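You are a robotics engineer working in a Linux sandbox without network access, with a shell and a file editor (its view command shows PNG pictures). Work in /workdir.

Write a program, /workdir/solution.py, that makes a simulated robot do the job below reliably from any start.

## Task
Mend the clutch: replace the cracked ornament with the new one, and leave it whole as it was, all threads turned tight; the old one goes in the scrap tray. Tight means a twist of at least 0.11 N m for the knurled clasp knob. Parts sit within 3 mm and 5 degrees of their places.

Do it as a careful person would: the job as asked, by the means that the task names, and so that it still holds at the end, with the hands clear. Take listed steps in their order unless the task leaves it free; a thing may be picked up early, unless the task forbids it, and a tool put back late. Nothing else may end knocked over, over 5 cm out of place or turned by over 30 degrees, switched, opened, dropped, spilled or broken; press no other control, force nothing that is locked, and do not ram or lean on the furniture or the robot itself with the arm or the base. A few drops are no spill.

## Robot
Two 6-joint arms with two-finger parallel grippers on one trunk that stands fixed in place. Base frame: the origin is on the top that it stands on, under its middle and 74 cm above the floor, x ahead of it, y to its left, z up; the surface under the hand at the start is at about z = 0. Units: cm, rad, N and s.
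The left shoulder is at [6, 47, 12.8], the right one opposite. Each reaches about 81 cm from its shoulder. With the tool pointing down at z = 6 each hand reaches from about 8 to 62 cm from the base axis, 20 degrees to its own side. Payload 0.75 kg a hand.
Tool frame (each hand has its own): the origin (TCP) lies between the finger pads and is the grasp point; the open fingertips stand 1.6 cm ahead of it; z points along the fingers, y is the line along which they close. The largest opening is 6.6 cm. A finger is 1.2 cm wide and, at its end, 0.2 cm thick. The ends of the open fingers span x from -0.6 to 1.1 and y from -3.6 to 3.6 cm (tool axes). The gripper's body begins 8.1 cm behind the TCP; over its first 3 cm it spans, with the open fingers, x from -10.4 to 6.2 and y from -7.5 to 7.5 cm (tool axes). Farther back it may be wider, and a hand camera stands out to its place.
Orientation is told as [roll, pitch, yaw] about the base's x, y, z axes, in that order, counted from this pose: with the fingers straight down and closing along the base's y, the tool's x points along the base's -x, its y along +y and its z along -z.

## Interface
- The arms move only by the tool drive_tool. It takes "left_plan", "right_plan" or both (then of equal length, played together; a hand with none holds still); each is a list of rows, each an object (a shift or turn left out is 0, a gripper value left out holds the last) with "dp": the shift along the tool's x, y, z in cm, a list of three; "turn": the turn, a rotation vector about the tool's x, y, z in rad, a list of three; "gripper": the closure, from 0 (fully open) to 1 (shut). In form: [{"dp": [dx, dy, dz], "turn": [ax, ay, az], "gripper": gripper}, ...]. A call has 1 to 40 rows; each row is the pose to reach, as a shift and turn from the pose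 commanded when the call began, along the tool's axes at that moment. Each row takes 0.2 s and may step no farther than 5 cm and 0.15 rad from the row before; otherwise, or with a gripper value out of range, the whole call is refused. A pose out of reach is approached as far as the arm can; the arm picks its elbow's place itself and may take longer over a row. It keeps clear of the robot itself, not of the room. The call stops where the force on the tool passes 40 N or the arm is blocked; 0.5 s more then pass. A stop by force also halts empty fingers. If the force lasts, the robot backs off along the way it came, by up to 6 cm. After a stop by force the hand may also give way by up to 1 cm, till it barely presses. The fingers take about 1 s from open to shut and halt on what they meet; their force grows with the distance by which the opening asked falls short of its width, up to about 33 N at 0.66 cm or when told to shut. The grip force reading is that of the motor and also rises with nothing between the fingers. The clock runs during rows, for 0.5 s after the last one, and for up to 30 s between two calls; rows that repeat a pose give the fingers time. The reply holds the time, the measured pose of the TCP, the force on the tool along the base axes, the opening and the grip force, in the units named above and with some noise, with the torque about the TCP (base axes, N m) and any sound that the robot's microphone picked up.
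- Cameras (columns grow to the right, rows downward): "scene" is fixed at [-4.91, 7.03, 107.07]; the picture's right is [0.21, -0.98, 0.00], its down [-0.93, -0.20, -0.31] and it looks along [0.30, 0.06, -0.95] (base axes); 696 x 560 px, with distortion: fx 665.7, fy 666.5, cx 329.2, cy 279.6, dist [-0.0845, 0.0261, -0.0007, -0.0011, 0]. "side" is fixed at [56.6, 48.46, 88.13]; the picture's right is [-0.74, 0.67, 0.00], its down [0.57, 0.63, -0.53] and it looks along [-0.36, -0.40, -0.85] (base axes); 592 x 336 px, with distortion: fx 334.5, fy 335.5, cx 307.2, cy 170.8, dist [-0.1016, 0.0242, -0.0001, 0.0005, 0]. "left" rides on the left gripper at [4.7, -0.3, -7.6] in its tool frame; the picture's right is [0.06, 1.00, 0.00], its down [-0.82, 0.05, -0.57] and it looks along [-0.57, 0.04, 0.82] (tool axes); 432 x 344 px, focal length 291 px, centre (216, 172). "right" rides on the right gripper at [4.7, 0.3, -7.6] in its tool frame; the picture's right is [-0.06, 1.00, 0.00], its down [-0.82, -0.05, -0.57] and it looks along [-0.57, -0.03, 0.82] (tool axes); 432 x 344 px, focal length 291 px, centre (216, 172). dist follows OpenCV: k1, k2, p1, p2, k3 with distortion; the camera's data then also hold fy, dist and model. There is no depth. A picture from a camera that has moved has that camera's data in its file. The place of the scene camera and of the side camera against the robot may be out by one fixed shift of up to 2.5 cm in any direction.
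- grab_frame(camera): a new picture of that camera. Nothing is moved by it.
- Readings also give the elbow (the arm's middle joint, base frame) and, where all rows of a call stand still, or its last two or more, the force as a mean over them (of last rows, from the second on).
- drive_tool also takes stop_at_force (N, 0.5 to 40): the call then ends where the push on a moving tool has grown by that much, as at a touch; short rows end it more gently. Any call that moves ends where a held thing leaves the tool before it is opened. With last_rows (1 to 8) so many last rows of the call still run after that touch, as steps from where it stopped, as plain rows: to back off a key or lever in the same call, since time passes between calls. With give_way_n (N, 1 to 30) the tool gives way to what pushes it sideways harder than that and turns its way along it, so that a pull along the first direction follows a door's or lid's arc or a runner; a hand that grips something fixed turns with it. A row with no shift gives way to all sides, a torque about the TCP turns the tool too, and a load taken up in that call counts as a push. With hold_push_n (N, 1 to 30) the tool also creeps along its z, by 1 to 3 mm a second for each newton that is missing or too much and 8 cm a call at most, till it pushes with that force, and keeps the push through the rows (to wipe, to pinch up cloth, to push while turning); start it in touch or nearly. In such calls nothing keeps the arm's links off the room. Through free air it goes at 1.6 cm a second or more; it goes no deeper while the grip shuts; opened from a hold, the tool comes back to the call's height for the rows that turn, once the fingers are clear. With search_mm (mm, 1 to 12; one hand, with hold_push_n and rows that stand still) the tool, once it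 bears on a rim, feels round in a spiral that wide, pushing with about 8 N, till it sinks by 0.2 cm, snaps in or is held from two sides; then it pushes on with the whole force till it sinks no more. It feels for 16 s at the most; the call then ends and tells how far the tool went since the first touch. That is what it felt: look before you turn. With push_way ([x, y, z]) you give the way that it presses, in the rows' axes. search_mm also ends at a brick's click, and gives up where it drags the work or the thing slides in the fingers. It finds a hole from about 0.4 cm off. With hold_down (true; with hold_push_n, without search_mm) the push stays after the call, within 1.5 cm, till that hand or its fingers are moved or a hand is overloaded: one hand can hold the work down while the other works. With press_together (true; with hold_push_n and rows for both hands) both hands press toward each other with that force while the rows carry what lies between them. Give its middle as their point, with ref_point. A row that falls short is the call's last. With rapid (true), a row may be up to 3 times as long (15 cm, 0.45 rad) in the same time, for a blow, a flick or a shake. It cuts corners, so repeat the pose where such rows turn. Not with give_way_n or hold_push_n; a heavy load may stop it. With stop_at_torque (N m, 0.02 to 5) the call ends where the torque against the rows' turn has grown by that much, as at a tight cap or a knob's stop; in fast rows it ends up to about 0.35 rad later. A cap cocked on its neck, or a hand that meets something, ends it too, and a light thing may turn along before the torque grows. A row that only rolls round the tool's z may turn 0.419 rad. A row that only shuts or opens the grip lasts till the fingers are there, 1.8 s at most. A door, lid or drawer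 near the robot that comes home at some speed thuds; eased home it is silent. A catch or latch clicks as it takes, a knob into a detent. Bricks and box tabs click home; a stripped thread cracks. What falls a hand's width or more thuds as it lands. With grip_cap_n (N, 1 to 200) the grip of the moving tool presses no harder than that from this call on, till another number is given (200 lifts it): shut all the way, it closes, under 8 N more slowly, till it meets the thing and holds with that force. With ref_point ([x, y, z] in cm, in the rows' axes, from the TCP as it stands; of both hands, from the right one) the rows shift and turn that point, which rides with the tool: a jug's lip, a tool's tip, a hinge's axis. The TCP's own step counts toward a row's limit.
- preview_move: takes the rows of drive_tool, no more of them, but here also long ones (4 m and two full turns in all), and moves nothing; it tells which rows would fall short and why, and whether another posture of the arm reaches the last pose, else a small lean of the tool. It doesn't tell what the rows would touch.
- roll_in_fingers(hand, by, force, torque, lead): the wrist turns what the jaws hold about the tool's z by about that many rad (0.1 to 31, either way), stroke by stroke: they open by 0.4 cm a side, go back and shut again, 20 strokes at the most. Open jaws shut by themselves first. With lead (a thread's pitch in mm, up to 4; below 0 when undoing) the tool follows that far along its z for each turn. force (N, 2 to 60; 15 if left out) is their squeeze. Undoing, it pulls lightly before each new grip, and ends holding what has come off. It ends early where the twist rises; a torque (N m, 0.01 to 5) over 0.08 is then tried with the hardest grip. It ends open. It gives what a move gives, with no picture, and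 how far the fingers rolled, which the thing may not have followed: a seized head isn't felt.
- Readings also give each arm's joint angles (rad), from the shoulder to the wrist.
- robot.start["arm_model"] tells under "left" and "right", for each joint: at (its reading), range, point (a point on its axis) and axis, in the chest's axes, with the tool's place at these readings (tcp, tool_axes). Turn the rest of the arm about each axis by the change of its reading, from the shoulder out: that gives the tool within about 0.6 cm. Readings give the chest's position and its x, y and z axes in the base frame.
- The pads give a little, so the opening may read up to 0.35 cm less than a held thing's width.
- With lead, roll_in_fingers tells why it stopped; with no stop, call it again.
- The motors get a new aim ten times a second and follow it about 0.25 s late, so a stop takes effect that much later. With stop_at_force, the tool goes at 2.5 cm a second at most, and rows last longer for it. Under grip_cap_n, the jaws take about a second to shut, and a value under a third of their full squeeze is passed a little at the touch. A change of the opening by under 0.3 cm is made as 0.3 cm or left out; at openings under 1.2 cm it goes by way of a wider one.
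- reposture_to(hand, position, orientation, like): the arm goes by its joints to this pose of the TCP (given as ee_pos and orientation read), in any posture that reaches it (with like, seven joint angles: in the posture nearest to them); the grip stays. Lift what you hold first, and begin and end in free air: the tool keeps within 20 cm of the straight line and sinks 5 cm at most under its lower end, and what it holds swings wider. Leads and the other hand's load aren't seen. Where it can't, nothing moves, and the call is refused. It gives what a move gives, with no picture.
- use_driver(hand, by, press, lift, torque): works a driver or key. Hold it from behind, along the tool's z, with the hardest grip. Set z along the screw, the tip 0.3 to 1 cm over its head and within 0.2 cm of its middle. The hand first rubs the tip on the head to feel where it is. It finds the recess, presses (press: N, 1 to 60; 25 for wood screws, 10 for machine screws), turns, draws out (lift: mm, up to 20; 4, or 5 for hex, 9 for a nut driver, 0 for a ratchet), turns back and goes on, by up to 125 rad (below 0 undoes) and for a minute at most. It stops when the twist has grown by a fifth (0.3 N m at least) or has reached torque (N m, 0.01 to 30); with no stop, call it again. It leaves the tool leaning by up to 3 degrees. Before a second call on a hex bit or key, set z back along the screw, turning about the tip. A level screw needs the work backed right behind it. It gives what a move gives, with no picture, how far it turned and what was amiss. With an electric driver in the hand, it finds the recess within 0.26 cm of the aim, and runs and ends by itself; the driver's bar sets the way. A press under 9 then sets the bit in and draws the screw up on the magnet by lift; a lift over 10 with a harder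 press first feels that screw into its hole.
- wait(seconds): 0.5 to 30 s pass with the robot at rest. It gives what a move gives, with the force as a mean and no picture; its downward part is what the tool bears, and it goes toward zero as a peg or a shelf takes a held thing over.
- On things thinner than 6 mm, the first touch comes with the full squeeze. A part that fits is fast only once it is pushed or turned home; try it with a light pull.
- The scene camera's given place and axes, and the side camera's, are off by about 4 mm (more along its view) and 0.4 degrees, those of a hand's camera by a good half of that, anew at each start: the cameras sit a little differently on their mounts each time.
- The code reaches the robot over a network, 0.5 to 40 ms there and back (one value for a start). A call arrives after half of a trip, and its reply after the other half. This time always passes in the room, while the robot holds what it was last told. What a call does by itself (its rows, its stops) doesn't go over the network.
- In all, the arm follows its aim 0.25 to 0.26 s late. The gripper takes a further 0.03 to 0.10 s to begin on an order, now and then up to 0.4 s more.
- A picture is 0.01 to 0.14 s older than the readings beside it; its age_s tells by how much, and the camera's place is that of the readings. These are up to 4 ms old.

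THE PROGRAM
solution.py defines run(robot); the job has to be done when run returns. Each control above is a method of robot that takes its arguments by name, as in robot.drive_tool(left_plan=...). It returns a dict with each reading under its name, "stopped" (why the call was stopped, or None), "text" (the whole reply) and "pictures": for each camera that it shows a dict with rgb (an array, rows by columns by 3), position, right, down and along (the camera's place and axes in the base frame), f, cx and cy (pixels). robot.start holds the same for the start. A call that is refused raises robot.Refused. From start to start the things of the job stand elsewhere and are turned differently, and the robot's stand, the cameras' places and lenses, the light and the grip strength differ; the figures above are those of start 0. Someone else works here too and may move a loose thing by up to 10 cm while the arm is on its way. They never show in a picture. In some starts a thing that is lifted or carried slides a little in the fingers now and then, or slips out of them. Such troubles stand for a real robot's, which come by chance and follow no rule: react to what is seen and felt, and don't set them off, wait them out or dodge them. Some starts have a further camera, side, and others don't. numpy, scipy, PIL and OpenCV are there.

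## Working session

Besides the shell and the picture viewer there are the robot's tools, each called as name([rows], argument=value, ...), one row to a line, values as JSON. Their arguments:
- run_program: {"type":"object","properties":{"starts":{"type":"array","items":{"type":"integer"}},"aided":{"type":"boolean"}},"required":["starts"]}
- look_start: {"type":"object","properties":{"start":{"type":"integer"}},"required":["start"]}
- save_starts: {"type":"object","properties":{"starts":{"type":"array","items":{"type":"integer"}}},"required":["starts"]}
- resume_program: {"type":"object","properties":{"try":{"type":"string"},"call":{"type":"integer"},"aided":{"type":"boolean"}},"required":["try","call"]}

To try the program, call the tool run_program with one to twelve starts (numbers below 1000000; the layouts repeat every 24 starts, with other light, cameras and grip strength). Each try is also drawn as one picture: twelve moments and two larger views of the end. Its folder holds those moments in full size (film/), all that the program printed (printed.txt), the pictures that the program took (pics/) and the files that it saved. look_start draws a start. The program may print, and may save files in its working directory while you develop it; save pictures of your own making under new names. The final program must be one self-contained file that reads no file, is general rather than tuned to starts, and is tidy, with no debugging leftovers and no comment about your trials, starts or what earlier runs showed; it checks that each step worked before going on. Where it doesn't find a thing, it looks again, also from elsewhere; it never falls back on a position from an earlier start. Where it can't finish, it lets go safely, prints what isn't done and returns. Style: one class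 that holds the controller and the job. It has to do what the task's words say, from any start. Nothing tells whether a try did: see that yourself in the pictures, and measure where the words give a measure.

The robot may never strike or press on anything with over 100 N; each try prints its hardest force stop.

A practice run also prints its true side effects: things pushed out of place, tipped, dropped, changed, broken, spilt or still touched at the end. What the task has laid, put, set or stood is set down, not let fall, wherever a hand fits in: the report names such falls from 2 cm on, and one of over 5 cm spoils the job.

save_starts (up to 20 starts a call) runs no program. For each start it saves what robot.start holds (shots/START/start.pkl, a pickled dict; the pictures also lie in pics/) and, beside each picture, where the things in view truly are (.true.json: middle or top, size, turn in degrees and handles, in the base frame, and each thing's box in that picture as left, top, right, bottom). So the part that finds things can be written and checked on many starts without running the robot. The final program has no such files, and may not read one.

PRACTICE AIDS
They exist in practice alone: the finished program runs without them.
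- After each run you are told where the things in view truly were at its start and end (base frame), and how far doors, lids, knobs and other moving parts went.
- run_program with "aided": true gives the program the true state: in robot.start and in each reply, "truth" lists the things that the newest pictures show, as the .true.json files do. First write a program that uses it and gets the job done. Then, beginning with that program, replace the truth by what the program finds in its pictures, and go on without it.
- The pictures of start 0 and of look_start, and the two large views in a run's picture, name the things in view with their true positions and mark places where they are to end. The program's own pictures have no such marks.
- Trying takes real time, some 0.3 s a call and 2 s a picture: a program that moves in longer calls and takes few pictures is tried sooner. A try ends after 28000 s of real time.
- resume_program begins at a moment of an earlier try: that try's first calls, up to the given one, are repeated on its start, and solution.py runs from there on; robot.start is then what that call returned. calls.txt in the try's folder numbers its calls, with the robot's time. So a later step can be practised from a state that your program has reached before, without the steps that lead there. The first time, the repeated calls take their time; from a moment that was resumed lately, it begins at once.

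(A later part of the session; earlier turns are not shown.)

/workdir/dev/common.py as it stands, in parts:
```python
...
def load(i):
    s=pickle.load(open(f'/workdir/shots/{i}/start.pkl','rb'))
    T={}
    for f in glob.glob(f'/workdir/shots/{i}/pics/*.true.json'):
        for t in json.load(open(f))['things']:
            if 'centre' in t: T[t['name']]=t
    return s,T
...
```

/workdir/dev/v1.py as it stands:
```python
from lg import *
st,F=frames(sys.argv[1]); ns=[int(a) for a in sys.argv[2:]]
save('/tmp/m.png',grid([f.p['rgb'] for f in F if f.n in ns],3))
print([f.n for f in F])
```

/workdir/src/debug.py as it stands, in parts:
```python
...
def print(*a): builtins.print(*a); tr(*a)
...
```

View /workdir/runs/017_start2/film.png

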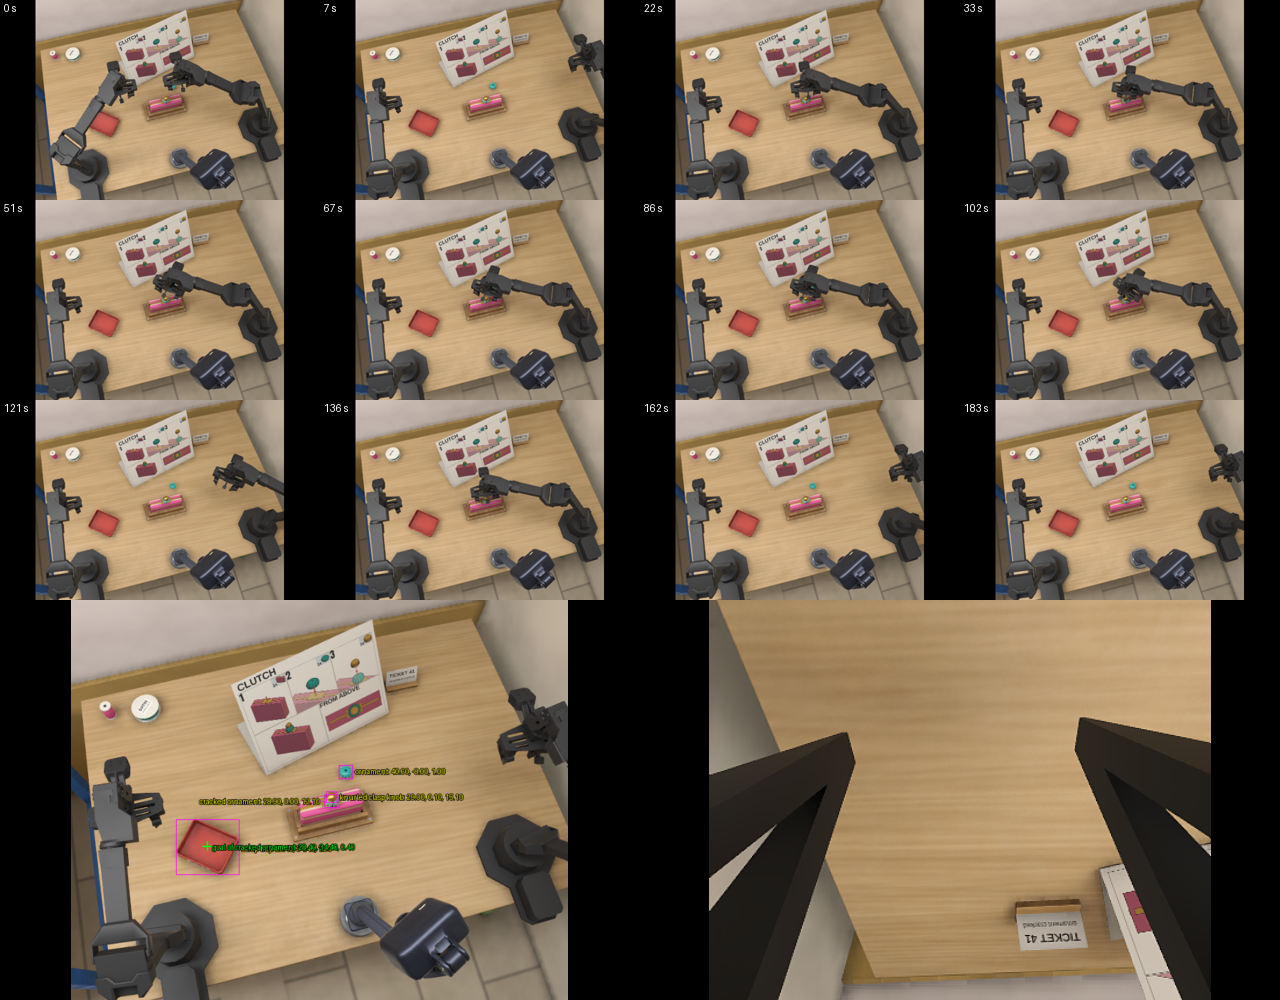

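```bash
cd /workdir/dev && python3 - <<'E'
from lg import *
for i in (0,2,7):
    s,T=load(i)
    for n in ('left','right'):
        m=s['arm_model'][n]; print(i,n); 
        for k in ('at','range','axis','point'): print('  ',k,np.array(m[k]).round(2).tolist())
        print('  ',m['tool_axes'])
E
cut -c1-260 ../runs/017_start3/trace.txt | grep -v "travel(\|centre(\|park(\|use(\|plan(" | sed -n '/fit_new_ornament/,$p' | head -120
```

```text
0 left
   at [0.25, -0.19, 0.0, 1.6, 0.0, 1.76, 0.25]
   range [[-3.05, 3.05], [-1.82, 1.22], [0.0, 0.0], [0.03, 3.11], [-3.05, 3.05], [-1.83, 2.2], [-3.05, 3.05]]
   axis [[0.0, 0.0, -1.0], [0.25, 0.97, 0.0], [0.0, 0.0, 0.0], [0.25, 0.97, 0.0], [-0.95, 0.25, -0.17], [0.25, 0.97, -0.0], [0.02, -0.0, 1.0]]
   point [[6.0, 47.0, -4.8], [6.0, 47.0, 0.0], [6.0, 47.0, 0.0], [6.03, 46.99, 30.59], [25.12, 42.07, 33.94], [34.67, 39.61, 35.62], [34.49, 39.63, 25.15]]
   [[-0.9999, -0.0006, 0.0163], [-0.0005, 1.0, 0.0026], [-0.0163, 0.0025, -0.9999]]
0 right
   at [0.0, -0.33, 0.0, 1.59, -0.0, 1.9, 0.0]
   range [[-3.05, 3.05], [-1.82, 1.22], [0.0, 0.0], [0.03, 3.11], [-3.05, 3.05], [-1.83, 2.2], [-3.05, 3.05]]
   axis [[0.0, 0.0, 1.0], [-0.0, 1.0, 0.0], [0.0, 0.0, 0.0], [-0.0, 1.0, 0.0], [0.95, 0.0, 0.31], [-0.0, 1.0, -0.0], [-0.02, -0.0, -1.0]]
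   point [[6.0, -47.0, -4.8], [6.0, -47.0, 0.0], [6.0, -47.0, 0.0], [1.84, -47.01, 30.31], [20.87, -46.97, 36.47], [30.38, -46.94, 39.55], [30.19, -46.96, 29.08]]
   [[-0.9998, 0.0037, 0.018], [0.0036, 1.0, -0.0018], [-0.018, -0.0017, -0.9998]]
2 left
   at [0.85, -0.03, 0.0, 1.3, 0.0, 1.89, 0.85]
   range [[-3.05, 3.05], [-1.82, 1.22], [0.0, 0.0], [0.03, 3.11], [-3.05, 3.05], [-1.83, 2.2], [-3.05, 3.05]]
   axis [[0.0, 0.0, -1.0], [0.75, 0.66, 0.0], [0.0, 0.0, 0.0], [0.75, 0.66, 0.0], [-0.63, 0.72, -0.3], [0.75, 0.66, -0.0], [0.01, -0.01, 1.0]]
   point [[6.0, 47.0, -4.8], [6.0, 47.0, 0.0], [6.0, 47.0, 0.0], [9.39, 43.11, 30.15], [21.95, 28.72, 36.08], [28.23, 21.52, 39.05], [28.1, 21.67, 28.58]]
   [[-0.9999, 0.0022, 0.0121], [0.0023, 0.9999, 0.0143], [-0.012, 0.0144, -0.9998]]
2 right
   at [1.08, 0.51, 0.0, 0.65, 0.0, 2.01, 1.07]
   range [[-3.05, 3.05], [-1.82, 1.22], [0.0, 0.0], [0.03, 3.11], [-3.05, 3.05], [-1.83, 2.2], [-3.05, 3.05]]
   axis [[0.0, 0.0, 1.0], [-0.88, 0.47, 0.0], [0.0, 0.0, 0.0], [-0.88, 0.47, 0.0], [0.43, 0.81, 0.4], [-0.88, 0.47, 0.0], [-0.01, -0.02, -1.0]]
   point [[6.0, -47.0, -4.8], [6.0, -47.0, 0.0], [6.0, -47.0, 0.0], [15.38, -29.59, 23.33], [24.07, -13.46, 31.35], [28.41, -5.39, 35.36], [28.28, -5.59, 24.89]]
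   [[-0.9999, -0.0087, 0.0115], [-0.0089, 0.9998, -0.0185], [-0.0113, -0.0186, -0.9998]]
7 left
   at [0.64, -0.16, 0.0, 1.56, 0.0, 1.76, 0.64]
   range [[-3.05, 3.05], [-1.82, 1.22], [0.0, 0.0], [0.03, 3.11], [-3.05, 3.05], [-1.83, 2.2], [-3.05, 3.05]]
   axis [[0.0, 0.0, -1.0], [0.6, 0.8, 0.0], [0.0, 0.0, 0.0], [0.6, 0.8, 0.0], [-0.79, 0.59, -0.17], [0.6, 0.8, -0.0], [0.02, -0.01, 1.0]]
   point [[6.0, 47.0, -4.8], [6.0, 47.0, 0.0], [6.0, 47.0, 0.0], [6.96, 46.28, 30.57], [22.77, 34.5, 33.93], [30.67, 28.61, 35.61], [30.51, 28.72, 25.13]]
   [[-0.9999, 0.002, 0.0143], [0.0022, 0.9999, 0.01], [-0.0143, 0.01, -0.9998]]
7 right
   at [0.0, -0.33, 0.0, 1.59, -0.0, 1.9, 0.0]
   range [[-3.05, 3.05], [-1.82, 1.22], [0.0, 0.0], [0.03, 3.11], [-3.05, 3.05], [-1.83, 2.2], [-3.05, 3.05]]
   axis [[0.0, 0.0, 1.0], [-0.0, 1.0, 0.0], [0.0, 0.0, 0.0], [-0.0, 1.0, 0.0], [0.95, 0.0, 0.31], [-0.0, 1.0, -0.0], [-0.02, -0.0, -1.0]]
   point [[6.0, -47.0, -4.8], [6.0, -47.0, 0.0], [6.0, -47.0, 0.0], [1.82, -47.01, 30.3], [20.85, -46.98, 36.48], [30.36, -46.96, 39.57], [30.17, -46.97, 29.1]]
   [[-0.9999, 0.0019, 0.0167], [0.0019, 1.0, -0.001], [-0.0167, -0.0009, -0.9999]]
  [179-241 t271] fit_new_ornament(False) -> None
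        [243-245 t276] face(left,[19.43  5.66  1.04],20) -> None
        [246-246 t276] spot(left,knob) -> True hits 74 share 0.93
        [247-246 t276] grip_pose(left,knob,[19.44  5.66  0.94],0) -> T[19.34  5.65  1.79]z[-0. -0.]
        [250-252 t286] settle(left,T[19.34  5.65  4.79]z[-0. -0.],0.30) -> None miss [-0.01 -0.05  0.09] [ 0.19 -0.07  0.04]
        [253-253 t286] spot(left,knob) -> True hits 64 share 0.80
        [254-255 t287] settle(left,T[19.41  5.65  3.01]z[-0. -0.]) -> None miss [-0.03  0.08 -0.05] [-0.2   0.02 -0.07]
        [256-258 t290] slide(left,[0.10,0,0.85],T[19.51  5.66  1.16]z[0. 0.],0,0.12,0.40) -> True
        [259-259 t291] grasp(left,knob,T[19.51  5.66  1.16]z[0. 0.]) -> None TRUE [18.5, 5.5, 1.0] tilt 0 undone 42.1 tw 0.03 open 2.29 F [-0.7, 1.4, 2.8] M [-0.07, -0.07, 0.03]
        [262-261 t292] watch_held(left,..) -> True hits 49 share 0.96 held T[-0.09 -0.01  0.92]z[-0.2  0.1] TRUE [18.4, 6.1, 2.7] tilt 2
      [242-261 t292] pick_up(left,knob,0) -> None
    [242-261 t292] fetch(knob,[29.75  5.37 15.18],[left],[0]) -> {arm=left lean=0 yaws=[-3.06,0.15]}
        [267-266 t301] watch_held(left,..) -> True hits 46 share 0.92 held T[ 0.03 -0.01  1.05]z[-0.1 -0. ] rel [-0.43 -0.29  5.47] tilt 0.5 TRUE [-0.3 -0.3  5.4] tilt 3 yaw 77.0 cl [28.9, 5.1, 8.0] 0
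        [267-266 t301] watch_clutch(left,..,True) -> True hits 138 share 0.83 clutch T[29.71  5.39 12.19]z[-0.  -0.1] sd [0.22 0.4  0.29] rel [-0.39 -0.31  5.46] tilt 0.6 TRUE [-0.3 -0.3  5.4] tilt 3 yaw 77.0 cl [28.9, 5.1, 8.0] 0
      [266-266 t301] watch_both(left,True) -> True hits 138 share 0.83
      [267-270 t304] settle(left,T[29.73  5.4  18.43]z[0.2 0.1]) -> None miss [0.03 0.01 0.09] [ 0.27 -0.23 -0.47]
        [272-271 t304] watch_held(left,..) -> True hits 47 share 0.94 held T[ 0.04 -0.01  1.03]z[-0.  0.] rel [0.02 0.   5.31] tilt 0.4 TRUE [0.1 0.  5.3] tilt 3 yaw 78.0 cl [28.9, 5.1, 8.0] 0
        [272-271 t304] watch_clutch(left,..,False) -> True hits 127 share 0.88 clutch T[29.79  5.44 12.16]z[ 0.  -0.1] sd [0.22 0.4  0.29] rel [-0.05 -0.04  5.33] tilt 0.5 TRUE [0.1 0.  5.3] tilt 3 yaw 78.0 cl [28.9, 5.1, 8.0] 0
      [271-271 t304] watch_both(left,False) -> True hits 127 share 0.88
      [272-279 t310] slide(left,[ 0.04 -0.01  2.03],T[29.79  5.44 12.16]z[ 0.  -0.1],3.05) -> True rel [-0.    0.06  4.01] tilt 0.7 TRUE [0.1 0.1 4. ] tilt 3 yaw 78.0 cl [28.9, 5.1, 8.0] 0
        [281-280 t310] watch_held(left,..) -> True hits 45 share 0.90 held T[ 0.03 -0.02  1.05]z[-0.1  0.1] rel [0.01 0.05 4.  ] tilt 0.6 TRUE [0.1 0.1 4. ] tilt 3 yaw 78.0 cl [28.9, 5.1, 8.0] 0
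        [281-280 t310] watch_clutch(left,..,False) -> True hits 130 share 0.84 clutch T[29.78  5.43 12.17]z[ 0.  -0.1] sd [0.22 0.4  0.28] rel [0.01 0.06 3.99] tilt 0.6 TRUE [0.1 0.1 4. ] tilt 3 yaw 78.0 cl [28.9, 5.1, 8.0] 0
      [280-280 t310] watch_both(left,False) -> True hits 130 share 0.84
      [281-285 t314] slide(left,[ 0.04 -0.02  2.05],T[29.78  5.43 12.17]z[ 0.  -0.1],2.20,0.10,0.18) -> False rel [-0.04  0.14  3.75] tilt 0.9 TRUE [0.1 0.2 3.7] tilt 3 yaw 78.0 cl [28.9, 5.1, 8.0] 0
        [287-286 t314] watch_held(left,..) -> True hits 42 share 0.84 held T[ 0.01 -0.02  1.09]z[-0.2  0. ] rel [-0.02  0.15  3.7 ] tilt 0.8 TRUE [0.1 0.2 3.7] tilt 3 yaw 78.0 cl [28.9, 5.1, 8.0] 0
        [287-286 t314] watch_clutch(left,..,True) -> True hits 126 share 0.83 clutch T[29.79  5.39 12.19]z[ 0. -0.] sd [0.22 0.4  0.28] rel [-0.03  0.19  3.68] tilt 0.7 TRUE [0.1 0.2 3.7] tilt 3 yaw 78.0 cl [28.9, 5.1, 8.0] 0
      [286-286 t314] watch_both(left,True) -> True hits 126 share 0.83
      [287-286 t314] caught(left) -> True
      [287-293 t320] slide(left,[ 0.01 -0.02  2.09],T[29.79  5.39 12.19]z[ 0. -0.],-0.50,0.15) -> False rel [-0.53  0.32  3.92] tilt 0.5 TRUE [-0.3  0.2  3.6] tilt 3 yaw 76.0 cl [28.8, 5.2, 8.3] 2
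    [262-293 t320] offer(left,0.15,0) -> None
    [295-295 t326] stroke(left,-0.30,0.10) -> True rel [-0.47  0.17  4.05] tilt 0.8 TRUE [-0.5  0.1  4. ] tilt 3 yaw -15.0 cl [29.0, 5.1, 8.0] 0 undone 37.7 tw 0.07 open 2.29 F [-0.8, -1.7, 0.7] M [0.09, 0.06, 0.07]
      !! 296 drive_tool None [('heard', 'thud')]
      [298-301 t332] slide(left,[0.10,0,0.85],T[29.8   5.39 15.67]z[ 0. -0.],0,0.20) -> True
      [302-302 t334] grasp(left,knob,T[29.8   5.39 15.67]z[ 0. -0.]) -> RAISED undone 37.7 tw -0.08 open 0.0 F [0.9, -3.6, 2.4] M [0.03, 0.11, -0.08]
    [296-302 t334] regrip(left,2.60) -> RAISED
  [242-302 t334] put_knob_on(False) -> RAISED
Could not screw the knob on tight: the fingers did not get hold of the knob.
  [303-307 t344] let_go() -> None
      [308-308 t348] face(left,[29.8   5.39 15.19],15,0) -> None
      [310-309 t348] watch_clutch(left,..,True) -> True hits 121 share 0.99 clutch T[29.85  5.43 12.21]z[ 0.  -0.1] sd [0.23 0.41 0.28]
      [310-310 t350] face(left,[29.85  5.42 15.21],15,0.80) -> None
      [312-311 t350] watch_clutch(left,..,True) -> True hits 187 share 0.97 clutch T[29.8   5.43 12.17]z[-0.   0.1] sd [0.23 0.4  0.28]
    [308-311 t350] height_on_stud(left,knob) -> None hits 187 share 0.97
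      [312-313 t354] search(knob,1.00,[19.51  5.66  1.16],..) -> [ 7.3 -0.9  1. ]
    [312-313 t354] find(knob) -> None
        [315-316 t362] face(left,[ 7.3  -0.9   1.04],20) -> None
        [317-317 t362] spot(left,knob) -> True hits 61 share 0.76
        [318-317 t362] grip_pose(left,knob,[ 7.39 -0.97  1.45],-0.30) -> T[ 7.74 -0.99  2.23]z[-16.9   0.7]
        [322-323 t374] settle(left,T[ 7.74 -0.99  5.23]z[-16.9   0.7],0.30) -> None miss [-0.02 -0.12  0.15] [ 0.33 -0.14  0.2 ]
        [324-324 t374] spot(left,knob) -> True hits 57 share 0.71
        [325-325 t374] settle(left,T[ 7.76 -1.4   3.05]z[-16.9   0.7]) -> None miss [-0.03 -0.03  0.11] [ 0.17  0.04 -0.1 ]
        [326-328 t377] slide(left,[0.10,0,0.85],T[ 7.41 -1.39  1.26]z[0. 0.],0,0.12,0.40) -> True
        [329-329 t378] grasp(left,knob,T[ 7.41 -1.39  1.26]z[0. 0.]) -> None TRUE [6.5, -1.3, 1.0] tilt 170 undone 37.7 tw -0.00 open 2.33 F [0.1, -0.6, 4.2] M [0.03, -0.01, -0.01]
        [332-331 t379] watch_held(left,..) -> True hits 43 share 0.73 held T[ 0.17 -0.01  0.8 ]z[17.4 -0. ] TRUE [6.4, -0.6, 2.3] tilt 171
      [314-331 t379] pick_up(left,knob,-0.30) -> None
        [332-331 t379] free_spot(left,knob,-0.30) -> [19.42  5.72  1.04]
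          [332-331 t379] grip_pose(left,knob,[19.42  5.72  1.04],-0.30,[ 0.17 -0.01  0.8 ]) -> T[19.12  5.46  1.75]z[13.1 10.7]
          [336-336 t390] settle(left,T[19.12  5.46  5.25]z[13.1 10.7],0.40) -> None miss [-0.29 -0.11  0.1 ] [ 0.11 -0.38  0.6 ]
        [332-336 t390] hover(left,[19.42  5.72  1.04],-0.30) -> None
          [337-347 t398] slide(left,[ 0.17 -0.01  0.8 ],T[19.42  5.72  1.04]z[0. 0.],-1.50,0.40,0.40) -> False TRUE [18.4, 5.4, 1.0] tilt 169
        [337-349 t401] put_down(left,[19.42  5.72  1.04]) -> None
      [332-349 t401] set_aside(left) -> None
        [351-353 t409] face(left,[19.43  5.66  1.04],20) -> None
        [354-354 t409] spot(left,knob) -> True hits 66 share 0.82
        [355-354 t409] grip_pose(left,knob,[19.15  5.32  1.21],0) -> T[19.05  5.29  2.06]z[-0. -0.]
        [358-359 t417] settle(left,T[19.05  5.29  5.06]z[-0. -0.],0.30) -> None miss [-0.17  0.08 -0.17] [0.3  0.1  0.48]
        [360-360 t417] spot(left,knob) -> True hits 62 share 0.78
        [361-364 t420] settle(left,T[19.13  5.47  3.3 ]z[-0. -0.]) -> None miss [ 0.11  0.09 -0.07] [ 0.08 -0.02 -0.15]
        [365-369 t424] slide(left,[0.10,0,0.85],T[19.22  5.51  1.45]z[0. 0.],0,0.12,0.40) -> True
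        [370-370 t425] grasp(left,knob,T[19.22  5.51  1.45]z[0. 0.]) -> None TRUE [18.2, 5.4, 1.0] tilt 178 undone 37.7 tw -0.02 open 2.37 F [1.1, 1.9, 3.6] M [-0.07, -0.04, -0.02]
        [373-372 t426] watch_held(left,..) -> True hits 51 share 0.94 held T[ 0.12 -0.01  0.87]z[-0.4  0.7] TRUE [17.9, 6.2, 2.5] tilt 180
      [350-372 t426] pick_up(left,knob,0) -> None
    [314-372 t426] fetch(knob,[29.8   5.44 15.17],[left],[0]) -> {arm=left lean=0 yaws=[-3.06,0.15]}
        [378-377 t435] watch_held(left,..) -> True hits 47 share 0.98 held T[ 0.19 -0.03  1.03]z[-0.2  0.8] rel [-0.48 -0.1   6.46] tilt 1.2 TRUE [-0.4  0.   6.1] tilt 179 yaw 163.0 cl [29.0, 5.1, 8.0] 0
        [378-377 t435] watch_clutch(left,..,True) -> True hits 133 share 0.90 clutch T[29.85  5.41 12.17]z[-0. -0.] sd [0.22 0.4  0.28] rel [-0.52 -0.08  6.46] tilt 1.3 TRUE [-0.4  0.   6.1] tilt 179 yaw 163.0 cl [29.0, 5.1, 8.0] 0
      [377-377 t435] watch_both(left,True) -> True hits 133 share 0.90
      [378-379 t437] settle(left,T[30.02  5.44 18.4 ]z[0.1 0.8]) -> None miss [-0.04  0.09  0.01] [ 0.27 -0.07 -0.03]
        [381-380 t437] watch_held(left,..) -> True hits 48 share 1.00 held T[ 0.2  -0.03  1.01]z[-0.2  0.8] rel [-0.05  0.08  5.22] tilt 0.3 TRUE [0.1 0.1 4.8] tilt 179 yaw 164.0 cl [29.0, 5.1, 8.0] 0
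        [381-380 t437] watch_clutch(left,..,False) -> True hits 129 share 0.90 clutch T[29.87  5.42 12.17]z[ 0. -0.] sd [0.22 0.4  0.28] rel [-0.08  0.06  5.22] tilt 0.3 TRUE [0.1 0.1 4.8] tilt 179 yaw 164.0 cl [29.0, 5.1, 8.0] 0
      [380-380 t437] watch_both(left,False) -> True hits 129 share 0.90
      [381-384 t440] slide(left,[ 0.2  -0.04  2.01],T[29.87  5.42 12.17]z[ 0. -0.],3.05) -> True rel [0.01 0.01 4.09] tilt 0.3 TRUE [0.2 0.1 3.7] tilt 179 yaw 164.0 cl [29.0, 5.1, 8.0] 0
        [386-385 t440] watch_held(left,..) -> True hits 47 share 0.98 held T[ 0.2  -0.03  1.01]z[-0.2  0.8] rel [0.   0.01 4.09] tilt 0.2 TRUE [0.2 0.1 3.7] tilt 179 yaw 164.0 cl [29.0, 5.1, 8.0] 0
        [386-385 t440] watch_clutch(left,..,False) -> True hits 116 share 0.85 clutch T[29.8   5.4  12.17]z[ 0.2 -0. ] sd [0.22 0.4  0.28] rel [0.08 0.04 4.1 ] tilt 0.3 TRUE [0.2 0.1 3.7] tilt 179 yaw 164.0 cl [29.0, 5.1, 8.0] 0
      [385-385 t440] watch_both(left,False) -> True hits 116 share 0.85
      [391-401 t452] slide(left,[ 0.2  -0.04  2.01],T[29.8   5.4  12.17]z[ 0.2 -0. ],2.20,0.10,0.18) -> False rel [-0.32 -0.07  4.02] tilt 1.6 TRUE [-0.1  0.   3.7] tilt 174 yaw 164.0 cl [28.9, 5.1, 8.0] 1
        [403-402 t452] watch_held(left,..) -> True hits 45 share 0.94 held T[ 0.16 -0.02  0.89]z[-0.1  0.8] rel [-0.28 -0.07  4.14] tilt 1.7 TRUE [-0.1  0.   3.7] tilt 174 yaw 164.0 cl [28.9, 5.1, 8.0] 1
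        [403-402 t452] watch_clutch(left,..,True) -> True hits 115 share 0.81 clutch T[29.63  5.35 12.21]z[-0.9 -0.1] sd [0.22 0.4  0.27] rel [-0.11 -0.02  4.1 ] tilt 1.0 TRUE [-0.1  0.   3.7] tilt 174 yaw 164.0 cl [28.9, 5.1, 8.0] 1
      [402-402 t452] watch_both(left,True) -> True hits 115 share 0.81
      [403-402 t452] caught(left) -> False
      [403-408 t456] slide(left,[ 0.16 -0.04  1.89],T[29.63  5.35 12.21]z[-0.9 -0.1],3.70,1.00,0.40) -> True rel [-0.1  -0.12  4.64] tilt 0.8 TRUE [-0.2 -0.1  4.3] tilt 175 yaw 164.0 cl [29.0, 5.1, 8.0] 0
        [410-409 t456] watch_held(left,..) -> True hits 46 share 0.96 held T[ 0.15 -0.02  0.9 ]z[-0.   0.8] rel [-0.09 -0.12  4.63] tilt 0.7 TRUE [-0.2 -0.1  4.3] tilt 175 yaw 164.0 cl [29.0, 5.1, 8.0] 0
        [410-409 t456] watch_clutch(left,..,True) -> True hits 115 share 0.83 clutch T[29.81  5.34 12.16]z[-0.2 -0.1] sd [0.22 0.4  0.28] rel [-0.27 -0.12  4.68] tilt 0.1 TRUE [-0.2 -0.1  4.3] tilt 175 yaw 164.0 cl [29.0, 5.1, 8.0] 0
      [409-409 t456] watch_both(left,True) -> True hits 115 share 0.83
      [410-418 t463] settle(left,T[29.94  5.37 18.27]z[0.1 0.8]) -> None miss [ 0.23 -0.08  0.05] [ 0.46 -0.22 -0.41]
        [420-419 t463] watch_held(left,..) -> True hits 39 share 0.81 held T[ 0.16 -0.02  0.89]z[0.  0.8] rel [ 0.2  -0.09  5.26] tilt 0.6 TRUE [ 0.3 -0.1  4.8] tilt 175 yaw 165.0 cl [29.0, 5.1, 8.0] 0
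        [420-419 t463] watch_clutch(left,..,False) -> True hits 129 share 0.91 clutch T[29.8   5.35 12.19]z[-0. -0.] sd [0.22 0.4  0.27] rel [ 0.19 -0.1   5.24] tilt 0.6 TRUE [ 0.3 -0.1  4.8] tilt 175 yaw 165.0 cl [29.0, 5.1, 8.0] 0
      [419-419 t463] watch_both(left,False) -> True hits 129 share 0.91
      [420-423 t466] slide(left,[ 0.16 -0.03  1.89],T[29.8   5.35 12.19]z[-0. -0.],3.05) -> True rel [ 0.04 -0.04  4.1 ] tilt 0.2 TRUE [0.1 0.  3.7] tilt 176 yaw 165.0 cl [29.0, 5.1, 8.0] 0
        [425-424 t466] watch_held(left,..) -> True hits 44 share 0.92 held T[ 0.17 -0.02  0.88]z[-0.   0.8] rel [ 0.03 -0.04  4.11] tilt 0.2 TRUE [0.1 0.  3.7] tilt 176 yaw 165.0 cl [29.0, 5.1, 8.0] 0
        [425-424 t466] watch_clutch(left,..,False) -> True hits 111 share 0.84 clutch T[29.81  5.34 12.18]z[ 0.1 -0. ] sd [0.22 0.4  0.27] rel [ 0.03 -0.03  4.11] tilt 0.2 TRUE [0.1 0.  3.7] tilt 176 yaw 165.0 cl [29.0, 5.1, 8.0] 0
      [424-424 t466] watch_both(left,False) -> True hits 111 share 0.84
      [425-435 t474] slide(left,[ 0.17 -0.03  1.88],T[29.81  5.34 12.18]z[ 0.1 -0. ],2.20,0.10,0.18) -> False rel [-0.19  0.27  4.03] tilt 0.7 TRUE [0.  0.2 3.7] tilt 176 yaw 164.0 cl [29.0, 5.1, 8.0] 0
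        [437-436 t474] watch_held(left,..) -> True hits 44 share 0.92 held T[ 0.15 -0.03  0.91]z[-0.1  0.8] rel [-0.17  0.26  4.  ] tilt 0.7 TRUE [0.  0.2 3.7] tilt 176 yaw 164.0 cl [29.0, 5.1, 8.0] 0
        [437-436 t474] watch_clutch(left,..,True) -> True hits 106 share 0.83 clutch T[29.76  5.37 12.12]z[ 0.4 -0.1] sd [0.22 0.4  0.27] rel [-0.12  0.23  4.06] tilt 0.4 TRUE [0.  0.2 3.7] tilt 176 yaw 164.0 cl [29.0, 5.1, 8.0] 0
      [436-436 t474] watch_both(left,True) -> True hits 106 share 0.83
      [437-436 t474] caught(left) -> False
      [437-438 t476] slide(left,[ 0.15 -0.04  1.91],T[29.76  5.37 12.12]z[ 0.4 -0.1],3.70,1.00,0.40) -> True rel [ 0.06 -0.01  4.74] tilt 0.3 TRUE [0.1 0.  4.3] tilt 176 yaw 164.0 cl [29.0, 5.1, 8.0] 0
        [440-439 t476] watch_held(left,..) -> True hits 46 share 0.96 held T[ 0.16 -0.02  0.9 ]z[0.1 0.8] rel [ 0.05 -0.    4.76] tilt 0.5 TRUE [0.1 0.  4.3] tilt 176 yaw 164.0 cl [29.0, 5.1, 8.0] 0
        [440-439 t476] watch_clutch(left,..,True) -> True hits 122 share 0.85 clutch T[29.84  5.39 12.14]z[ 0.1 -0.1] sd [0.22 0.4  0.27] rel [-0.03 -0.02  4.73] tilt 0.2 TRUE [0.1 0.  4.3] tilt 176 yaw 164.0 cl [29.0, 5.1, 8.0] 0
      [439-439 t476] watch_both(left,True) -> True hits 122 share 0.85
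      [440-440 t477] settle(left,T[30.01  5.42 18.24]z[-0.3  0.8]) -> None miss [-0.06  0.03 -0.08] [0.12 0.27 0.13]
        [442-441 t477] watch_held(left,..) -> True hits 42 share 0.88 held T[ 0.16 -0.02  0.9 ]z[0.1 0.8] rel [-0.06  0.01  5.12] tilt 0.3 TRUE [0.1 0.1 4.7] tilt 176 yaw 164.0 cl [29.0, 5.1, 8.0] 0
        [442-441 t477] watch_clutch(left,..,False) -> True hits 120 share 0.88 clutch T[29.83  5.36 12.18]z[ 0.1 -0.1] sd [0.22 0.4  0.27] rel [-0.04  0.05  5.09] tilt 0.2 TRUE [0.1 0.1 4.7] tilt 176 yaw 164.0 cl [29.0, 5.1, 8.0] 0
      [441-441 t477] watch_both(left,False) -> True hits 120 share 0.88
      [442-450 t484] slide(left,[ 0.16 -0.04  1.9 ],T[29.83  5.36 12.18]z[ 0.1 -0.1],3.05) -> True rel [-0.03  0.04  4.05] tilt 0.2 TRUE [0.1 0.  3.7] tilt 176 yaw 164.0 cl [29.0, 5.1, 8.0] 0
        [452-451 t484] watch_held(left,..) -> True hits 45 share 0.94 held T[ 0.15 -0.03  0.9 ]z[0.1 0.8] rel [-0.02  0.04  4.05] tilt 0.3 TRUE [0.1 0.  3.7] tilt 176 yaw 164.0 cl [29.0, 5.1, 8.0] 0
        [452-451 t484] watch_clutch(left,..,False) -> True hits 107 share 0.79 clutch T[29.82  5.36 12.16]z[ 0.2 -0.1] sd [0.22 0.4  0.27] rel [-0.01  0.04  4.08] tilt 0.2 TRUE [0.1 0.  3.7] tilt 176 yaw 164.0 cl [29.0, 5.1, 8.0] 0
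      [451-451 t484] watch_both(left,False) -> True hits 107 share 0.79
      [452-461 t491] slide(left,[ 0.15 -0.04  1.9 ],T[29.82  5.36 12.16]z[ 0.2 -0.1],2.20,0.10,0.18) -> False rel [-0.17  0.52  4.06] tilt 1.2 TRUE [-0.1  0.5  3.6] tilt 176 yaw 164.0 cl [29.0, 5.1, 8.0] 0
        [463-462 t491] watch_held(left,..) -> True hits 43 share 0.90 held T[ 0.14 -0.03  0.91]z[0.1 0.8] rel [-0.16  0.52  4.05] tilt 1.1 TRUE [-0.1  0.5  3.6] tilt 176 yaw 164.0 cl [29.0, 5.1, 8.0] 0
```

```bash
cd /workdir; cut -c1-240 runs/017_start3/trace.txt | grep -v "travel(\|centre(\|park(\|use(\|plan(\|watch_both\|watch_held\|regrip\|settle" | sed -n '/452-461/,$p' | head -70; cd dev; python3 v1.py 017_start3 280 286 317 324 331 360 372 385
```

```text
      [452-461 t491] slide(left,[ 0.15 -0.04  1.9 ],T[29.82  5.36 12.16]z[ 0.2 -0.1],2.20,0.10,0.18) -> False rel [-0.17  0.52  4.06] tilt 1.2 TRUE [-0.1  0.5  3.6] tilt 176 yaw 164.0 cl [29.0, 5.1, 8.0] 0
        [463-462 t491] watch_clutch(left,..,True) -> True hits 102 share 0.83 clutch T[29.83  5.39 12.2 ]z[ 0.4 -0.1] sd [0.22 0.4  0.27] rel [-0.17  0.49  4.01] tilt 0.9 TRUE [-0.1  0.5  3.6] tilt 176 yaw 164.0 cl [29.0, 5.1, 8.0] 0
      [463-462 t491] caught(left) -> False
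      [463-466 t494] slide(left,[ 0.14 -0.04  1.91],T[29.83  5.39 12.2 ]z[ 0.4 -0.1],3.70,1.00,0.40) -> True rel [0.1  0.04 4.74] tilt 0.3 TRUE [0.2 0.  4.4] tilt 176 yaw 164.0 cl [29.0, 5.1, 8.0] 0
        [468-467 t494] watch_clutch(left,..,True) -> True hits 122 share 0.89 clutch T[29.77  5.39 12.17]z[ 0.4 -0.1] sd [0.22 0.4  0.27] rel [0.13 0.04 4.8 ] tilt 0.2 TRUE [0.2 0.  4.4] tilt 176 yaw 164.0 cl [29.0, 5.1, 8.0] 0
        [473-472 t497] watch_clutch(left,..,False) -> True hits 124 share 0.89 clutch T[29.88  5.38 12.19]z[ 0.4 -0. ] sd [0.22 0.4  0.27] rel [ 0.07 -0.06  5.21] tilt 0.3 TRUE [ 0.2 -0.1  4.8] tilt 176 yaw 165.0 cl [29.0, 5.1, 8.0] 0
      [473-476 t500] slide(left,[ 0.16 -0.03  1.89],T[29.88  5.38 12.19]z[ 0.4 -0. ],3.05) -> True rel [-0.06 -0.02  4.1 ] tilt 0.2 TRUE [0.1 0.  3.7] tilt 176 yaw 165.0 cl [29.0, 5.1, 8.0] 0
        [478-477 t500] watch_clutch(left,..,False) -> True hits 109 share 0.84 clutch T[29.82  5.38 12.22]z[ 0.3 -0.1] sd [0.22 0.4  0.27] rel [ 0.01 -0.01  4.08] tilt 0.3 TRUE [0.1 0.  3.7] tilt 176 yaw 165.0 cl [29.0, 5.1, 8.0] 0
      [478-487 t508] slide(left,[ 0.14 -0.04  1.91],T[29.82  5.38 12.22]z[ 0.3 -0.1],2.20,0.10,0.18) -> False rel [-0.12  0.33  4.1 ] tilt 0.7 TRUE [-0.1  0.3  3.7] tilt 177 yaw 165.0 cl [29.0, 5.1, 8.0] 0
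        [489-488 t508] watch_clutch(left,..,True) -> True hits 100 share 0.81 clutch T[29.87  5.39 12.26]z[ 0.3 -0. ] sd [0.22 0.4  0.27] rel [-0.17  0.31  4.05] tilt 0.8 TRUE [-0.1  0.3  3.7] tilt 177 yaw 165.0 cl [29.0, 5.1, 8.0] 0
      [489-488 t508] caught(left) -> False
      [489-491 t510] slide(left,[ 0.15 -0.04  1.9 ],T[29.87  5.39 12.26]z[ 0.3 -0. ],3.70,1.00,0.40) -> True rel [0.05 0.06 4.67] tilt 0.6 TRUE [0.2 0.1 4.3] tilt 176 yaw 165.0 cl [29.0, 5.1, 8.0] 0
    [373-491 t510] offer(left,0.15,0) -> RAISED
  [308-491 t510] put_knob_on(True) -> RAISED
Could not screw the knob on tight: the knob does not go onto the stud.
      [492-491 t510] free_spot(left,knob,-0.00) -> [19.42  5.72  1.04]
        [492-491 t510] grip_pose(left,knob,[19.42  5.72  1.04],-0.00,[ 0.15 -0.03  0.9 ]) -> T[19.27  5.68  1.94]z[0.2 0. ]
      [492-497 t521] hover(left,[19.42  5.72  1.04],-0.00) -> None
        [498-507 t528] slide(left,[ 0.15 -0.03  0.9 ],T[19.42  5.72  1.04]z[0. 0.],-1.50,0.40,0.40) -> False TRUE [18.4, 5.5, 1.0] tilt 176
      [498-509 t531] put_down(left,[19.42  5.72  1.04]) -> None
    [492-509 t531] set_aside(left) -> None
  [492-514 t541] let_go() -> None
      [515-515 t544] face(left,[29.88  5.39 15.26],15,0) -> None
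      [517-516 t544] watch_clutch(left,..,True) -> True hits 126 share 0.96 clutch T[29.85  5.45 12.33]z[ 0.5 -0.2] sd [0.23 0.4  0.26]
      [517-517 t547] face(left,[29.87  5.44 15.33],15,0.80) -> None
      [519-518 t547] watch_clutch(left,..,True) -> True hits 167 share 0.96 clutch T[29.89  5.42 12.23]z[0.  0.2] sd [0.23 0.4  0.26]
    [515-518 t547] height_on_stud(left,knob) -> None hits 167 share 0.96
      [519-520 t551] search(knob,1.00,[19.32  5.63  1.49],..) -> [19.39  5.52  1.  ]
    [519-520 t551] find(knob) -> None
        [522-523 t557] face(left,[19.39  5.52  1.04],20) -> None
        [524-524 t557] spot(left,knob) -> True hits 56 share 0.70
        [525-524 t557] grip_pose(left,knob,[19.29  5.2   0.92],0) -> T[19.19  5.16  1.77]z[-0. -0.]
        [530-530 t565] spot(left,knob) -> True hits 59 share 0.74
        [531-530 t565] grip_pose(left,knob,[13.19  6.5   1.15],0) -> T[13.21  6.4   2.  ]z[ 0. -0.]
        [537-537 t575] spot(left,knob) -> True hits 48 share 0.60
        [540-544 t580] slide(left,[0.10,0,0.85],T[12.93  6.53  1.22]z[0. 0.],0,0.12,0.40) -> True
        [545-545 t582] grasp(left,knob,T[12.93  6.53  1.22]z[0. 0.]) -> None TRUE [12.1, 6.5, 1.0] tilt 0 undone 37.7 tw -0.10 open 2.37 F [-0.8, 0.6, 3.6] M [-0.08, -0.02, -0.1]
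      [521-547 t583] pick_up(left,knob,0) -> None
    [521-547 t583] fetch(knob,[29.89  5.43 15.23],[left],[0]) -> {arm=left lean=0 yaws=[-3.06,0.15]}
        [552-551 t589] watch_clutch(left,..,True) -> True hits 158 share 0.84 clutch T[29.83  5.38 12.18]z[ 0.2 -0.2] sd [0.22 0.39 0.27] rel [-0.74 -0.48  5.98] tilt 0.4 TRUE [-0.7 -0.5  6. ] tilt 1 yaw -49.0 cl [29.0, 5.1, 8.0] 0
        [562-561 t596] watch_clutch(left,..,False) -> True hits 129 share 0.91 clutch T[29.81  5.34 12.21]z[ 0.2 -0.1] sd [0.22 0.39 0.27] rel [ 0.01 -0.24  5.52] tilt 0.7 TRUE [ 0.1 -0.3  5.5] tilt 1 yaw -48.0 cl [29.0, 5.1, 8.0] 0
      [562-567 t600] slide(left,[ 0.21 -0.01  1.72],T[29.81  5.34 12.21]z[ 0.2 -0.1],3.05) -> True rel [0.08 0.02 3.79] tilt 0.6 TRUE [ 0.2 -0.1  3.8] tilt 1 yaw -48.0 cl [29.0, 5.1, 8.0] 0
        [569-568 t600] watch_clutch(left,..,False) -> True hits 106 share 0.80 clutch T[29.8   5.4  12.22]z[ 0.2 -0.2] sd [0.22 0.39 0.26] rel [ 0.08 -0.05  3.78] tilt 0.7 TRUE [ 0.2 -0.1  3.8] tilt 1 yaw -48.0 cl [29.0, 5.1, 8.0] 0
      [570-575 t605] slide(left,[ 0.18 -0.02  1.77],T[29.8   5.4  12.22]z[ 0.2 -0.2],2.20,0.10,0.18) -> False rel [-0.08 -0.03  3.49] tilt 0.6 TRUE [0.  0.  3.5] tilt 0 yaw -57.0 cl [28.9, 5.1, 8.0] 0
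        [577-576 t605] watch_clutch(left,..,True) -> True hits 98 share 0.78 clutch T[29.74  5.35 12.32]z[0.2 0.1] sd [0.22 0.39 0.26] rel [-0.1  -0.02  3.4 ] tilt 0.7 TRUE [0.  0.  3.5] tilt 0 yaw -57.0 cl [28.9, 5.1, 8.0] 0
      [577-576 t605] caught(left) -> True
      [577-583 t611] slide(left,[ 0.26 -0.04  1.77],T[29.74  5.35 12.32]z[0.2 0.1],-0.50,0.15) -> False rel [0.01 0.05 3.31] tilt 0.8 TRUE [0.  0.  3.5] tilt 0 yaw -61.0 cl [29.0, 5.1, 8.0] 0
    [548-583 t611] offer(left,0.15,0) -> None
    [585-585 t616] stroke(left,-0.31,0.10) -> True rel [0.2  0.18 3.26] tilt 1.0 TRUE [0.  0.  3.5] tilt 1 yaw -153.0 cl [29.1, 5.1, 8.0] 0 undone 37.7 tw 0.14 open 2.29 F [-2.9, 1.6, -0.5] M [-0.03, -0.12, 0.14]
      [588-590 t621] slide(left,[0.10,0,0.85],T[29.75  5.36 15.8 ]z[0.2 0.1],0,0.20) -> True
      [591-591 t622] grasp(left,knob,T[29.75  5.36 15.8 ]z[0.2 0.1]) -> None rel [0.   0.02 3.51] tilt 0.1 TRUE [0.  0.  3.4] tilt 0 yaw -153.0 cl [29.0, 5.1, 8.0] 0 undone 37.7 tw -0.02 open 2.37 F [-3.5, 7.7, 0.4] M [-0.08, -0.02, -0.02]
    [592-592 t627] stroke(left,-2.60,0.40) -> True rel [ 0.13 -0.06  3.51] tilt 1.5 TRUE [0.  0.  3.4] tilt 0 yaw -92.0 cl [29.0, 5.0, 8.0] 0 undone 32.5 tw 0.11 open 2.37 F [2.8, -5.5, 4.4] M [0.18, 0.0, 0.11]
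      [595-597 t633] slide(left,[0.10,0,0.85],T[29.75  5.36 15.73]z[0.2 0.1],0,0.20) -> True
      [598-598 t634] grasp(left,knob,T[29.75  5.36 15.73]z[0.2 0.1]) -> None rel [0.01 0.   3.35] tilt 0.0 TRUE [0.  0.  3.4] tilt 0 yaw -92.0 cl [29.0, 5.0, 8.0] 0 undone 32.5 tw -0.09 open 2.39 F [2.8, -4.1, 3.4] M [0.07, 0.0, -0.09]
    [599-599 t639] stroke(left,-2.60,0.40) -> True rel [0.07 0.05 3.26] tilt 1.5 TRUE [0.  0.  3.3] tilt 0 yaw -28.0 cl [29.0, 5.1, 8.0] 0 undone 27.3 tw 0.10 open 2.37 F [0.2, -2.1, -1.0] M [0.01, -0.16, 0.1]
      [603-603 t645] grasp(left,knob,T[29.75  5.36 15.66]z[0.2 0.1]) -> None rel [ 0.06 -0.09  3.35] tilt 0.3 TRUE [0.  0.  3.3] tilt 0 yaw -28.0 cl [29.0, 5.1, 8.0] 0 undone 27.3 tw 0.02 open 2.29 F [1.8, -3.8, 2.4] M [0.08, -0.06, 0.02]
    [604-604 t649] stroke(left,-2.60,0.40) -> True rel [ 0.22 -0.05  3.28] tilt 1.9 TRUE [0.  0.  3.3] tilt 0 yaw 35.0 cl [29.0, 5.1, 8.0] 0 undone 22.1 tw 0.09 open 2.29 F [-1.7, -0.1, -0.6] M [0.03, -0.2, 0.08]
      [607-607 t654] grasp(left,knob,T[29.75  5.36 15.6 ]z[0.2 0.1]) -> None rel [0.01 0.1  3.28] tilt 0.2 TRUE [0.  0.  3.2] tilt 0 yaw 35.0 cl [28.9, 5.1, 8.0] 0 undone 22.1 tw -0.11 open 2.42 F [-1.7, 5.9, 0.3] M [-0.11, -0.02, -0.11]
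    [608-608 t658] stroke(left,-2.60,0.40) -> True rel [0.14 0.13 3.19] tilt 1.9 TRUE [0.1 0.  3.1] tilt 1 yaw 98.0 cl [29.0, 5.1, 8.1] 1 undone 17.0 tw 0.07 open 2.39 F [-2.1, 3.6, -0.5] M [0.11, 0.0, 0.07]
      [614-614 t665] grasp(left,knob,T[29.75  5.36 15.53]z[0.2 0.1]) -> None rel [-0.05  0.11  3.22] tilt 0.3 TRUE [0.  0.  3.2] tilt 0 yaw 98.0 cl [28.9, 5.1, 8.0] 0 undone 17.0 tw -0.02 open 2.37 F [-1.1, 1.5, -0.3] M [-0.08, -0.07, -0.02
    [615-615 t670] stroke(left,-2.60,0.40) -> True rel [0.04 0.16 3.28] tilt 2.0 TRUE [0.  0.1 3.1] tilt 1 yaw 162.0 cl [29.0, 5.1, 8.1] 1 undone 11.8 tw 0.09 open 2.37 F [-3.2, 2.7, -1.5] M [0.06, -0.14, 0.08]
      [620-620 t677] grasp(left,knob,T[29.75  5.36 15.47]z[0.2 0.1]) -> None rel [ 0.03 -0.03  3.21] tilt 0.1 TRUE [0.1 0.  3.1] tilt 0 yaw 161.0 cl [28.9, 5.1, 8.0] 0 undone 11.8 tw -0.11 open 2.37 F [-2.1, 4.6, 0.0] M [-0.04, -0.08, -0.11
    [621-621 t682] stroke(left,-2.60,0.40) -> True rel [ 0.19 -0.04  3.12] tilt 1.6 TRUE [0.  0.  3.1] tilt 1 yaw -143.0 cl [29.0, 5.1, 8.0] 1 undone 6.6 tw 0.08 open 2.29 F [1.2, -2.9, 0.2] M [0.12, 0.05, 0.08]
      [626-626 t688] grasp(left,knob,T[29.75  5.36 15.4 ]z[0.2 0.1]) -> None rel [0.02 0.08 3.15] tilt 0.2 TRUE [-0.1  0.   3.1] tilt 1 yaw -143.0 cl [28.9, 5.1, 8.0] 1 undone 6.6 tw -0.11 open 2.39 F [-1.5, 5.1, 0.0] M [-0.07, -0.02, -0.11
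      !! 627 drive_tool stopped in row 38 (left hand): the torque grew by the amount asked; the commanded pose is now the measured one []
    [627-627 t698] stroke(left,-2.60,0.14) -> False rel [0.11 0.12 2.99] tilt 2.3 TRUE [0. 0. 3.] tilt 0 yaw -56.0 cl [29.0, 5.1, 8.0] 0 undone 1.6 tw -0.24 open 2.33 F [4.0, -5.8, 5.0] M [0.07, 0.07, -0.24]
        [640-640 t709] grasp(left,knob,T[29.75  5.36 15.34]z[0.2 0.1]) -> None rel [0.01 0.1  3.02] tilt 0.2 TRUE [0. 0. 3.] tilt 0 yaw -55.0 cl [29.0, 5.0, 8.0] 0 undone 1.6 tw 0.06 open 2.33 F [-3.7, 7.0, -0.5] M [0.01, -0.11, 0.06]
      [641-641 t710] stroke(left,0.65) -> True rel [0.02 0.11 3.02] tilt 0.2 TRUE [0. 0. 3.] tilt 0 yaw -58.0 cl [29.0, 5.0, 8.0] 0 undone 1.6 tw 0.27 open 2.33 F [-3.0, 3.1, -0.1] M [0.15, -0.1, 0.27]
      [642-642 t711] stroke(left,0.60) -> True rel [0.07 0.14 3.02] tilt 0.3 TRUE [0. 0. 3.] tilt 0 yaw -60.0 cl [29.0, 5.0, 8.0] 0 undone 1.5 tw 0.31 open 2.33 F [-3.0, 3.7, 0.1] M [0.14, -0.07, 0.31]
      [643-643 t712] stroke(left,0.55) -> True rel [0.1  0.11 3.02] tilt 0.3 TRUE [0. 0. 3.] tilt 0 yaw -62.0 cl [29.0, 5.0, 8.0] 0 undone 1.5 tw 0.33 open 2.33 F [0.1, -1.6, 3.5] M [0.04, 0.15, 0.33]
[3, 4, 5, 7, 9, 11, 13, 17, 27, 94, 122, 126, 144, 161, 178, 181, 185, 191, 206, 210, 213, 218, 225, 241, 246, 253, 261, 266, 271, 280, 286, 309, 311, 313, 317, 324, 331, 354, 360, 372, 377, 380, 385, 402, 409, 419, 424, 436, 439, 441, 451, 462, 467, 472, 477, 488, 516, 518, 520, 524, 530, 537, 547, 551, 561, 568, 576, 647]
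```

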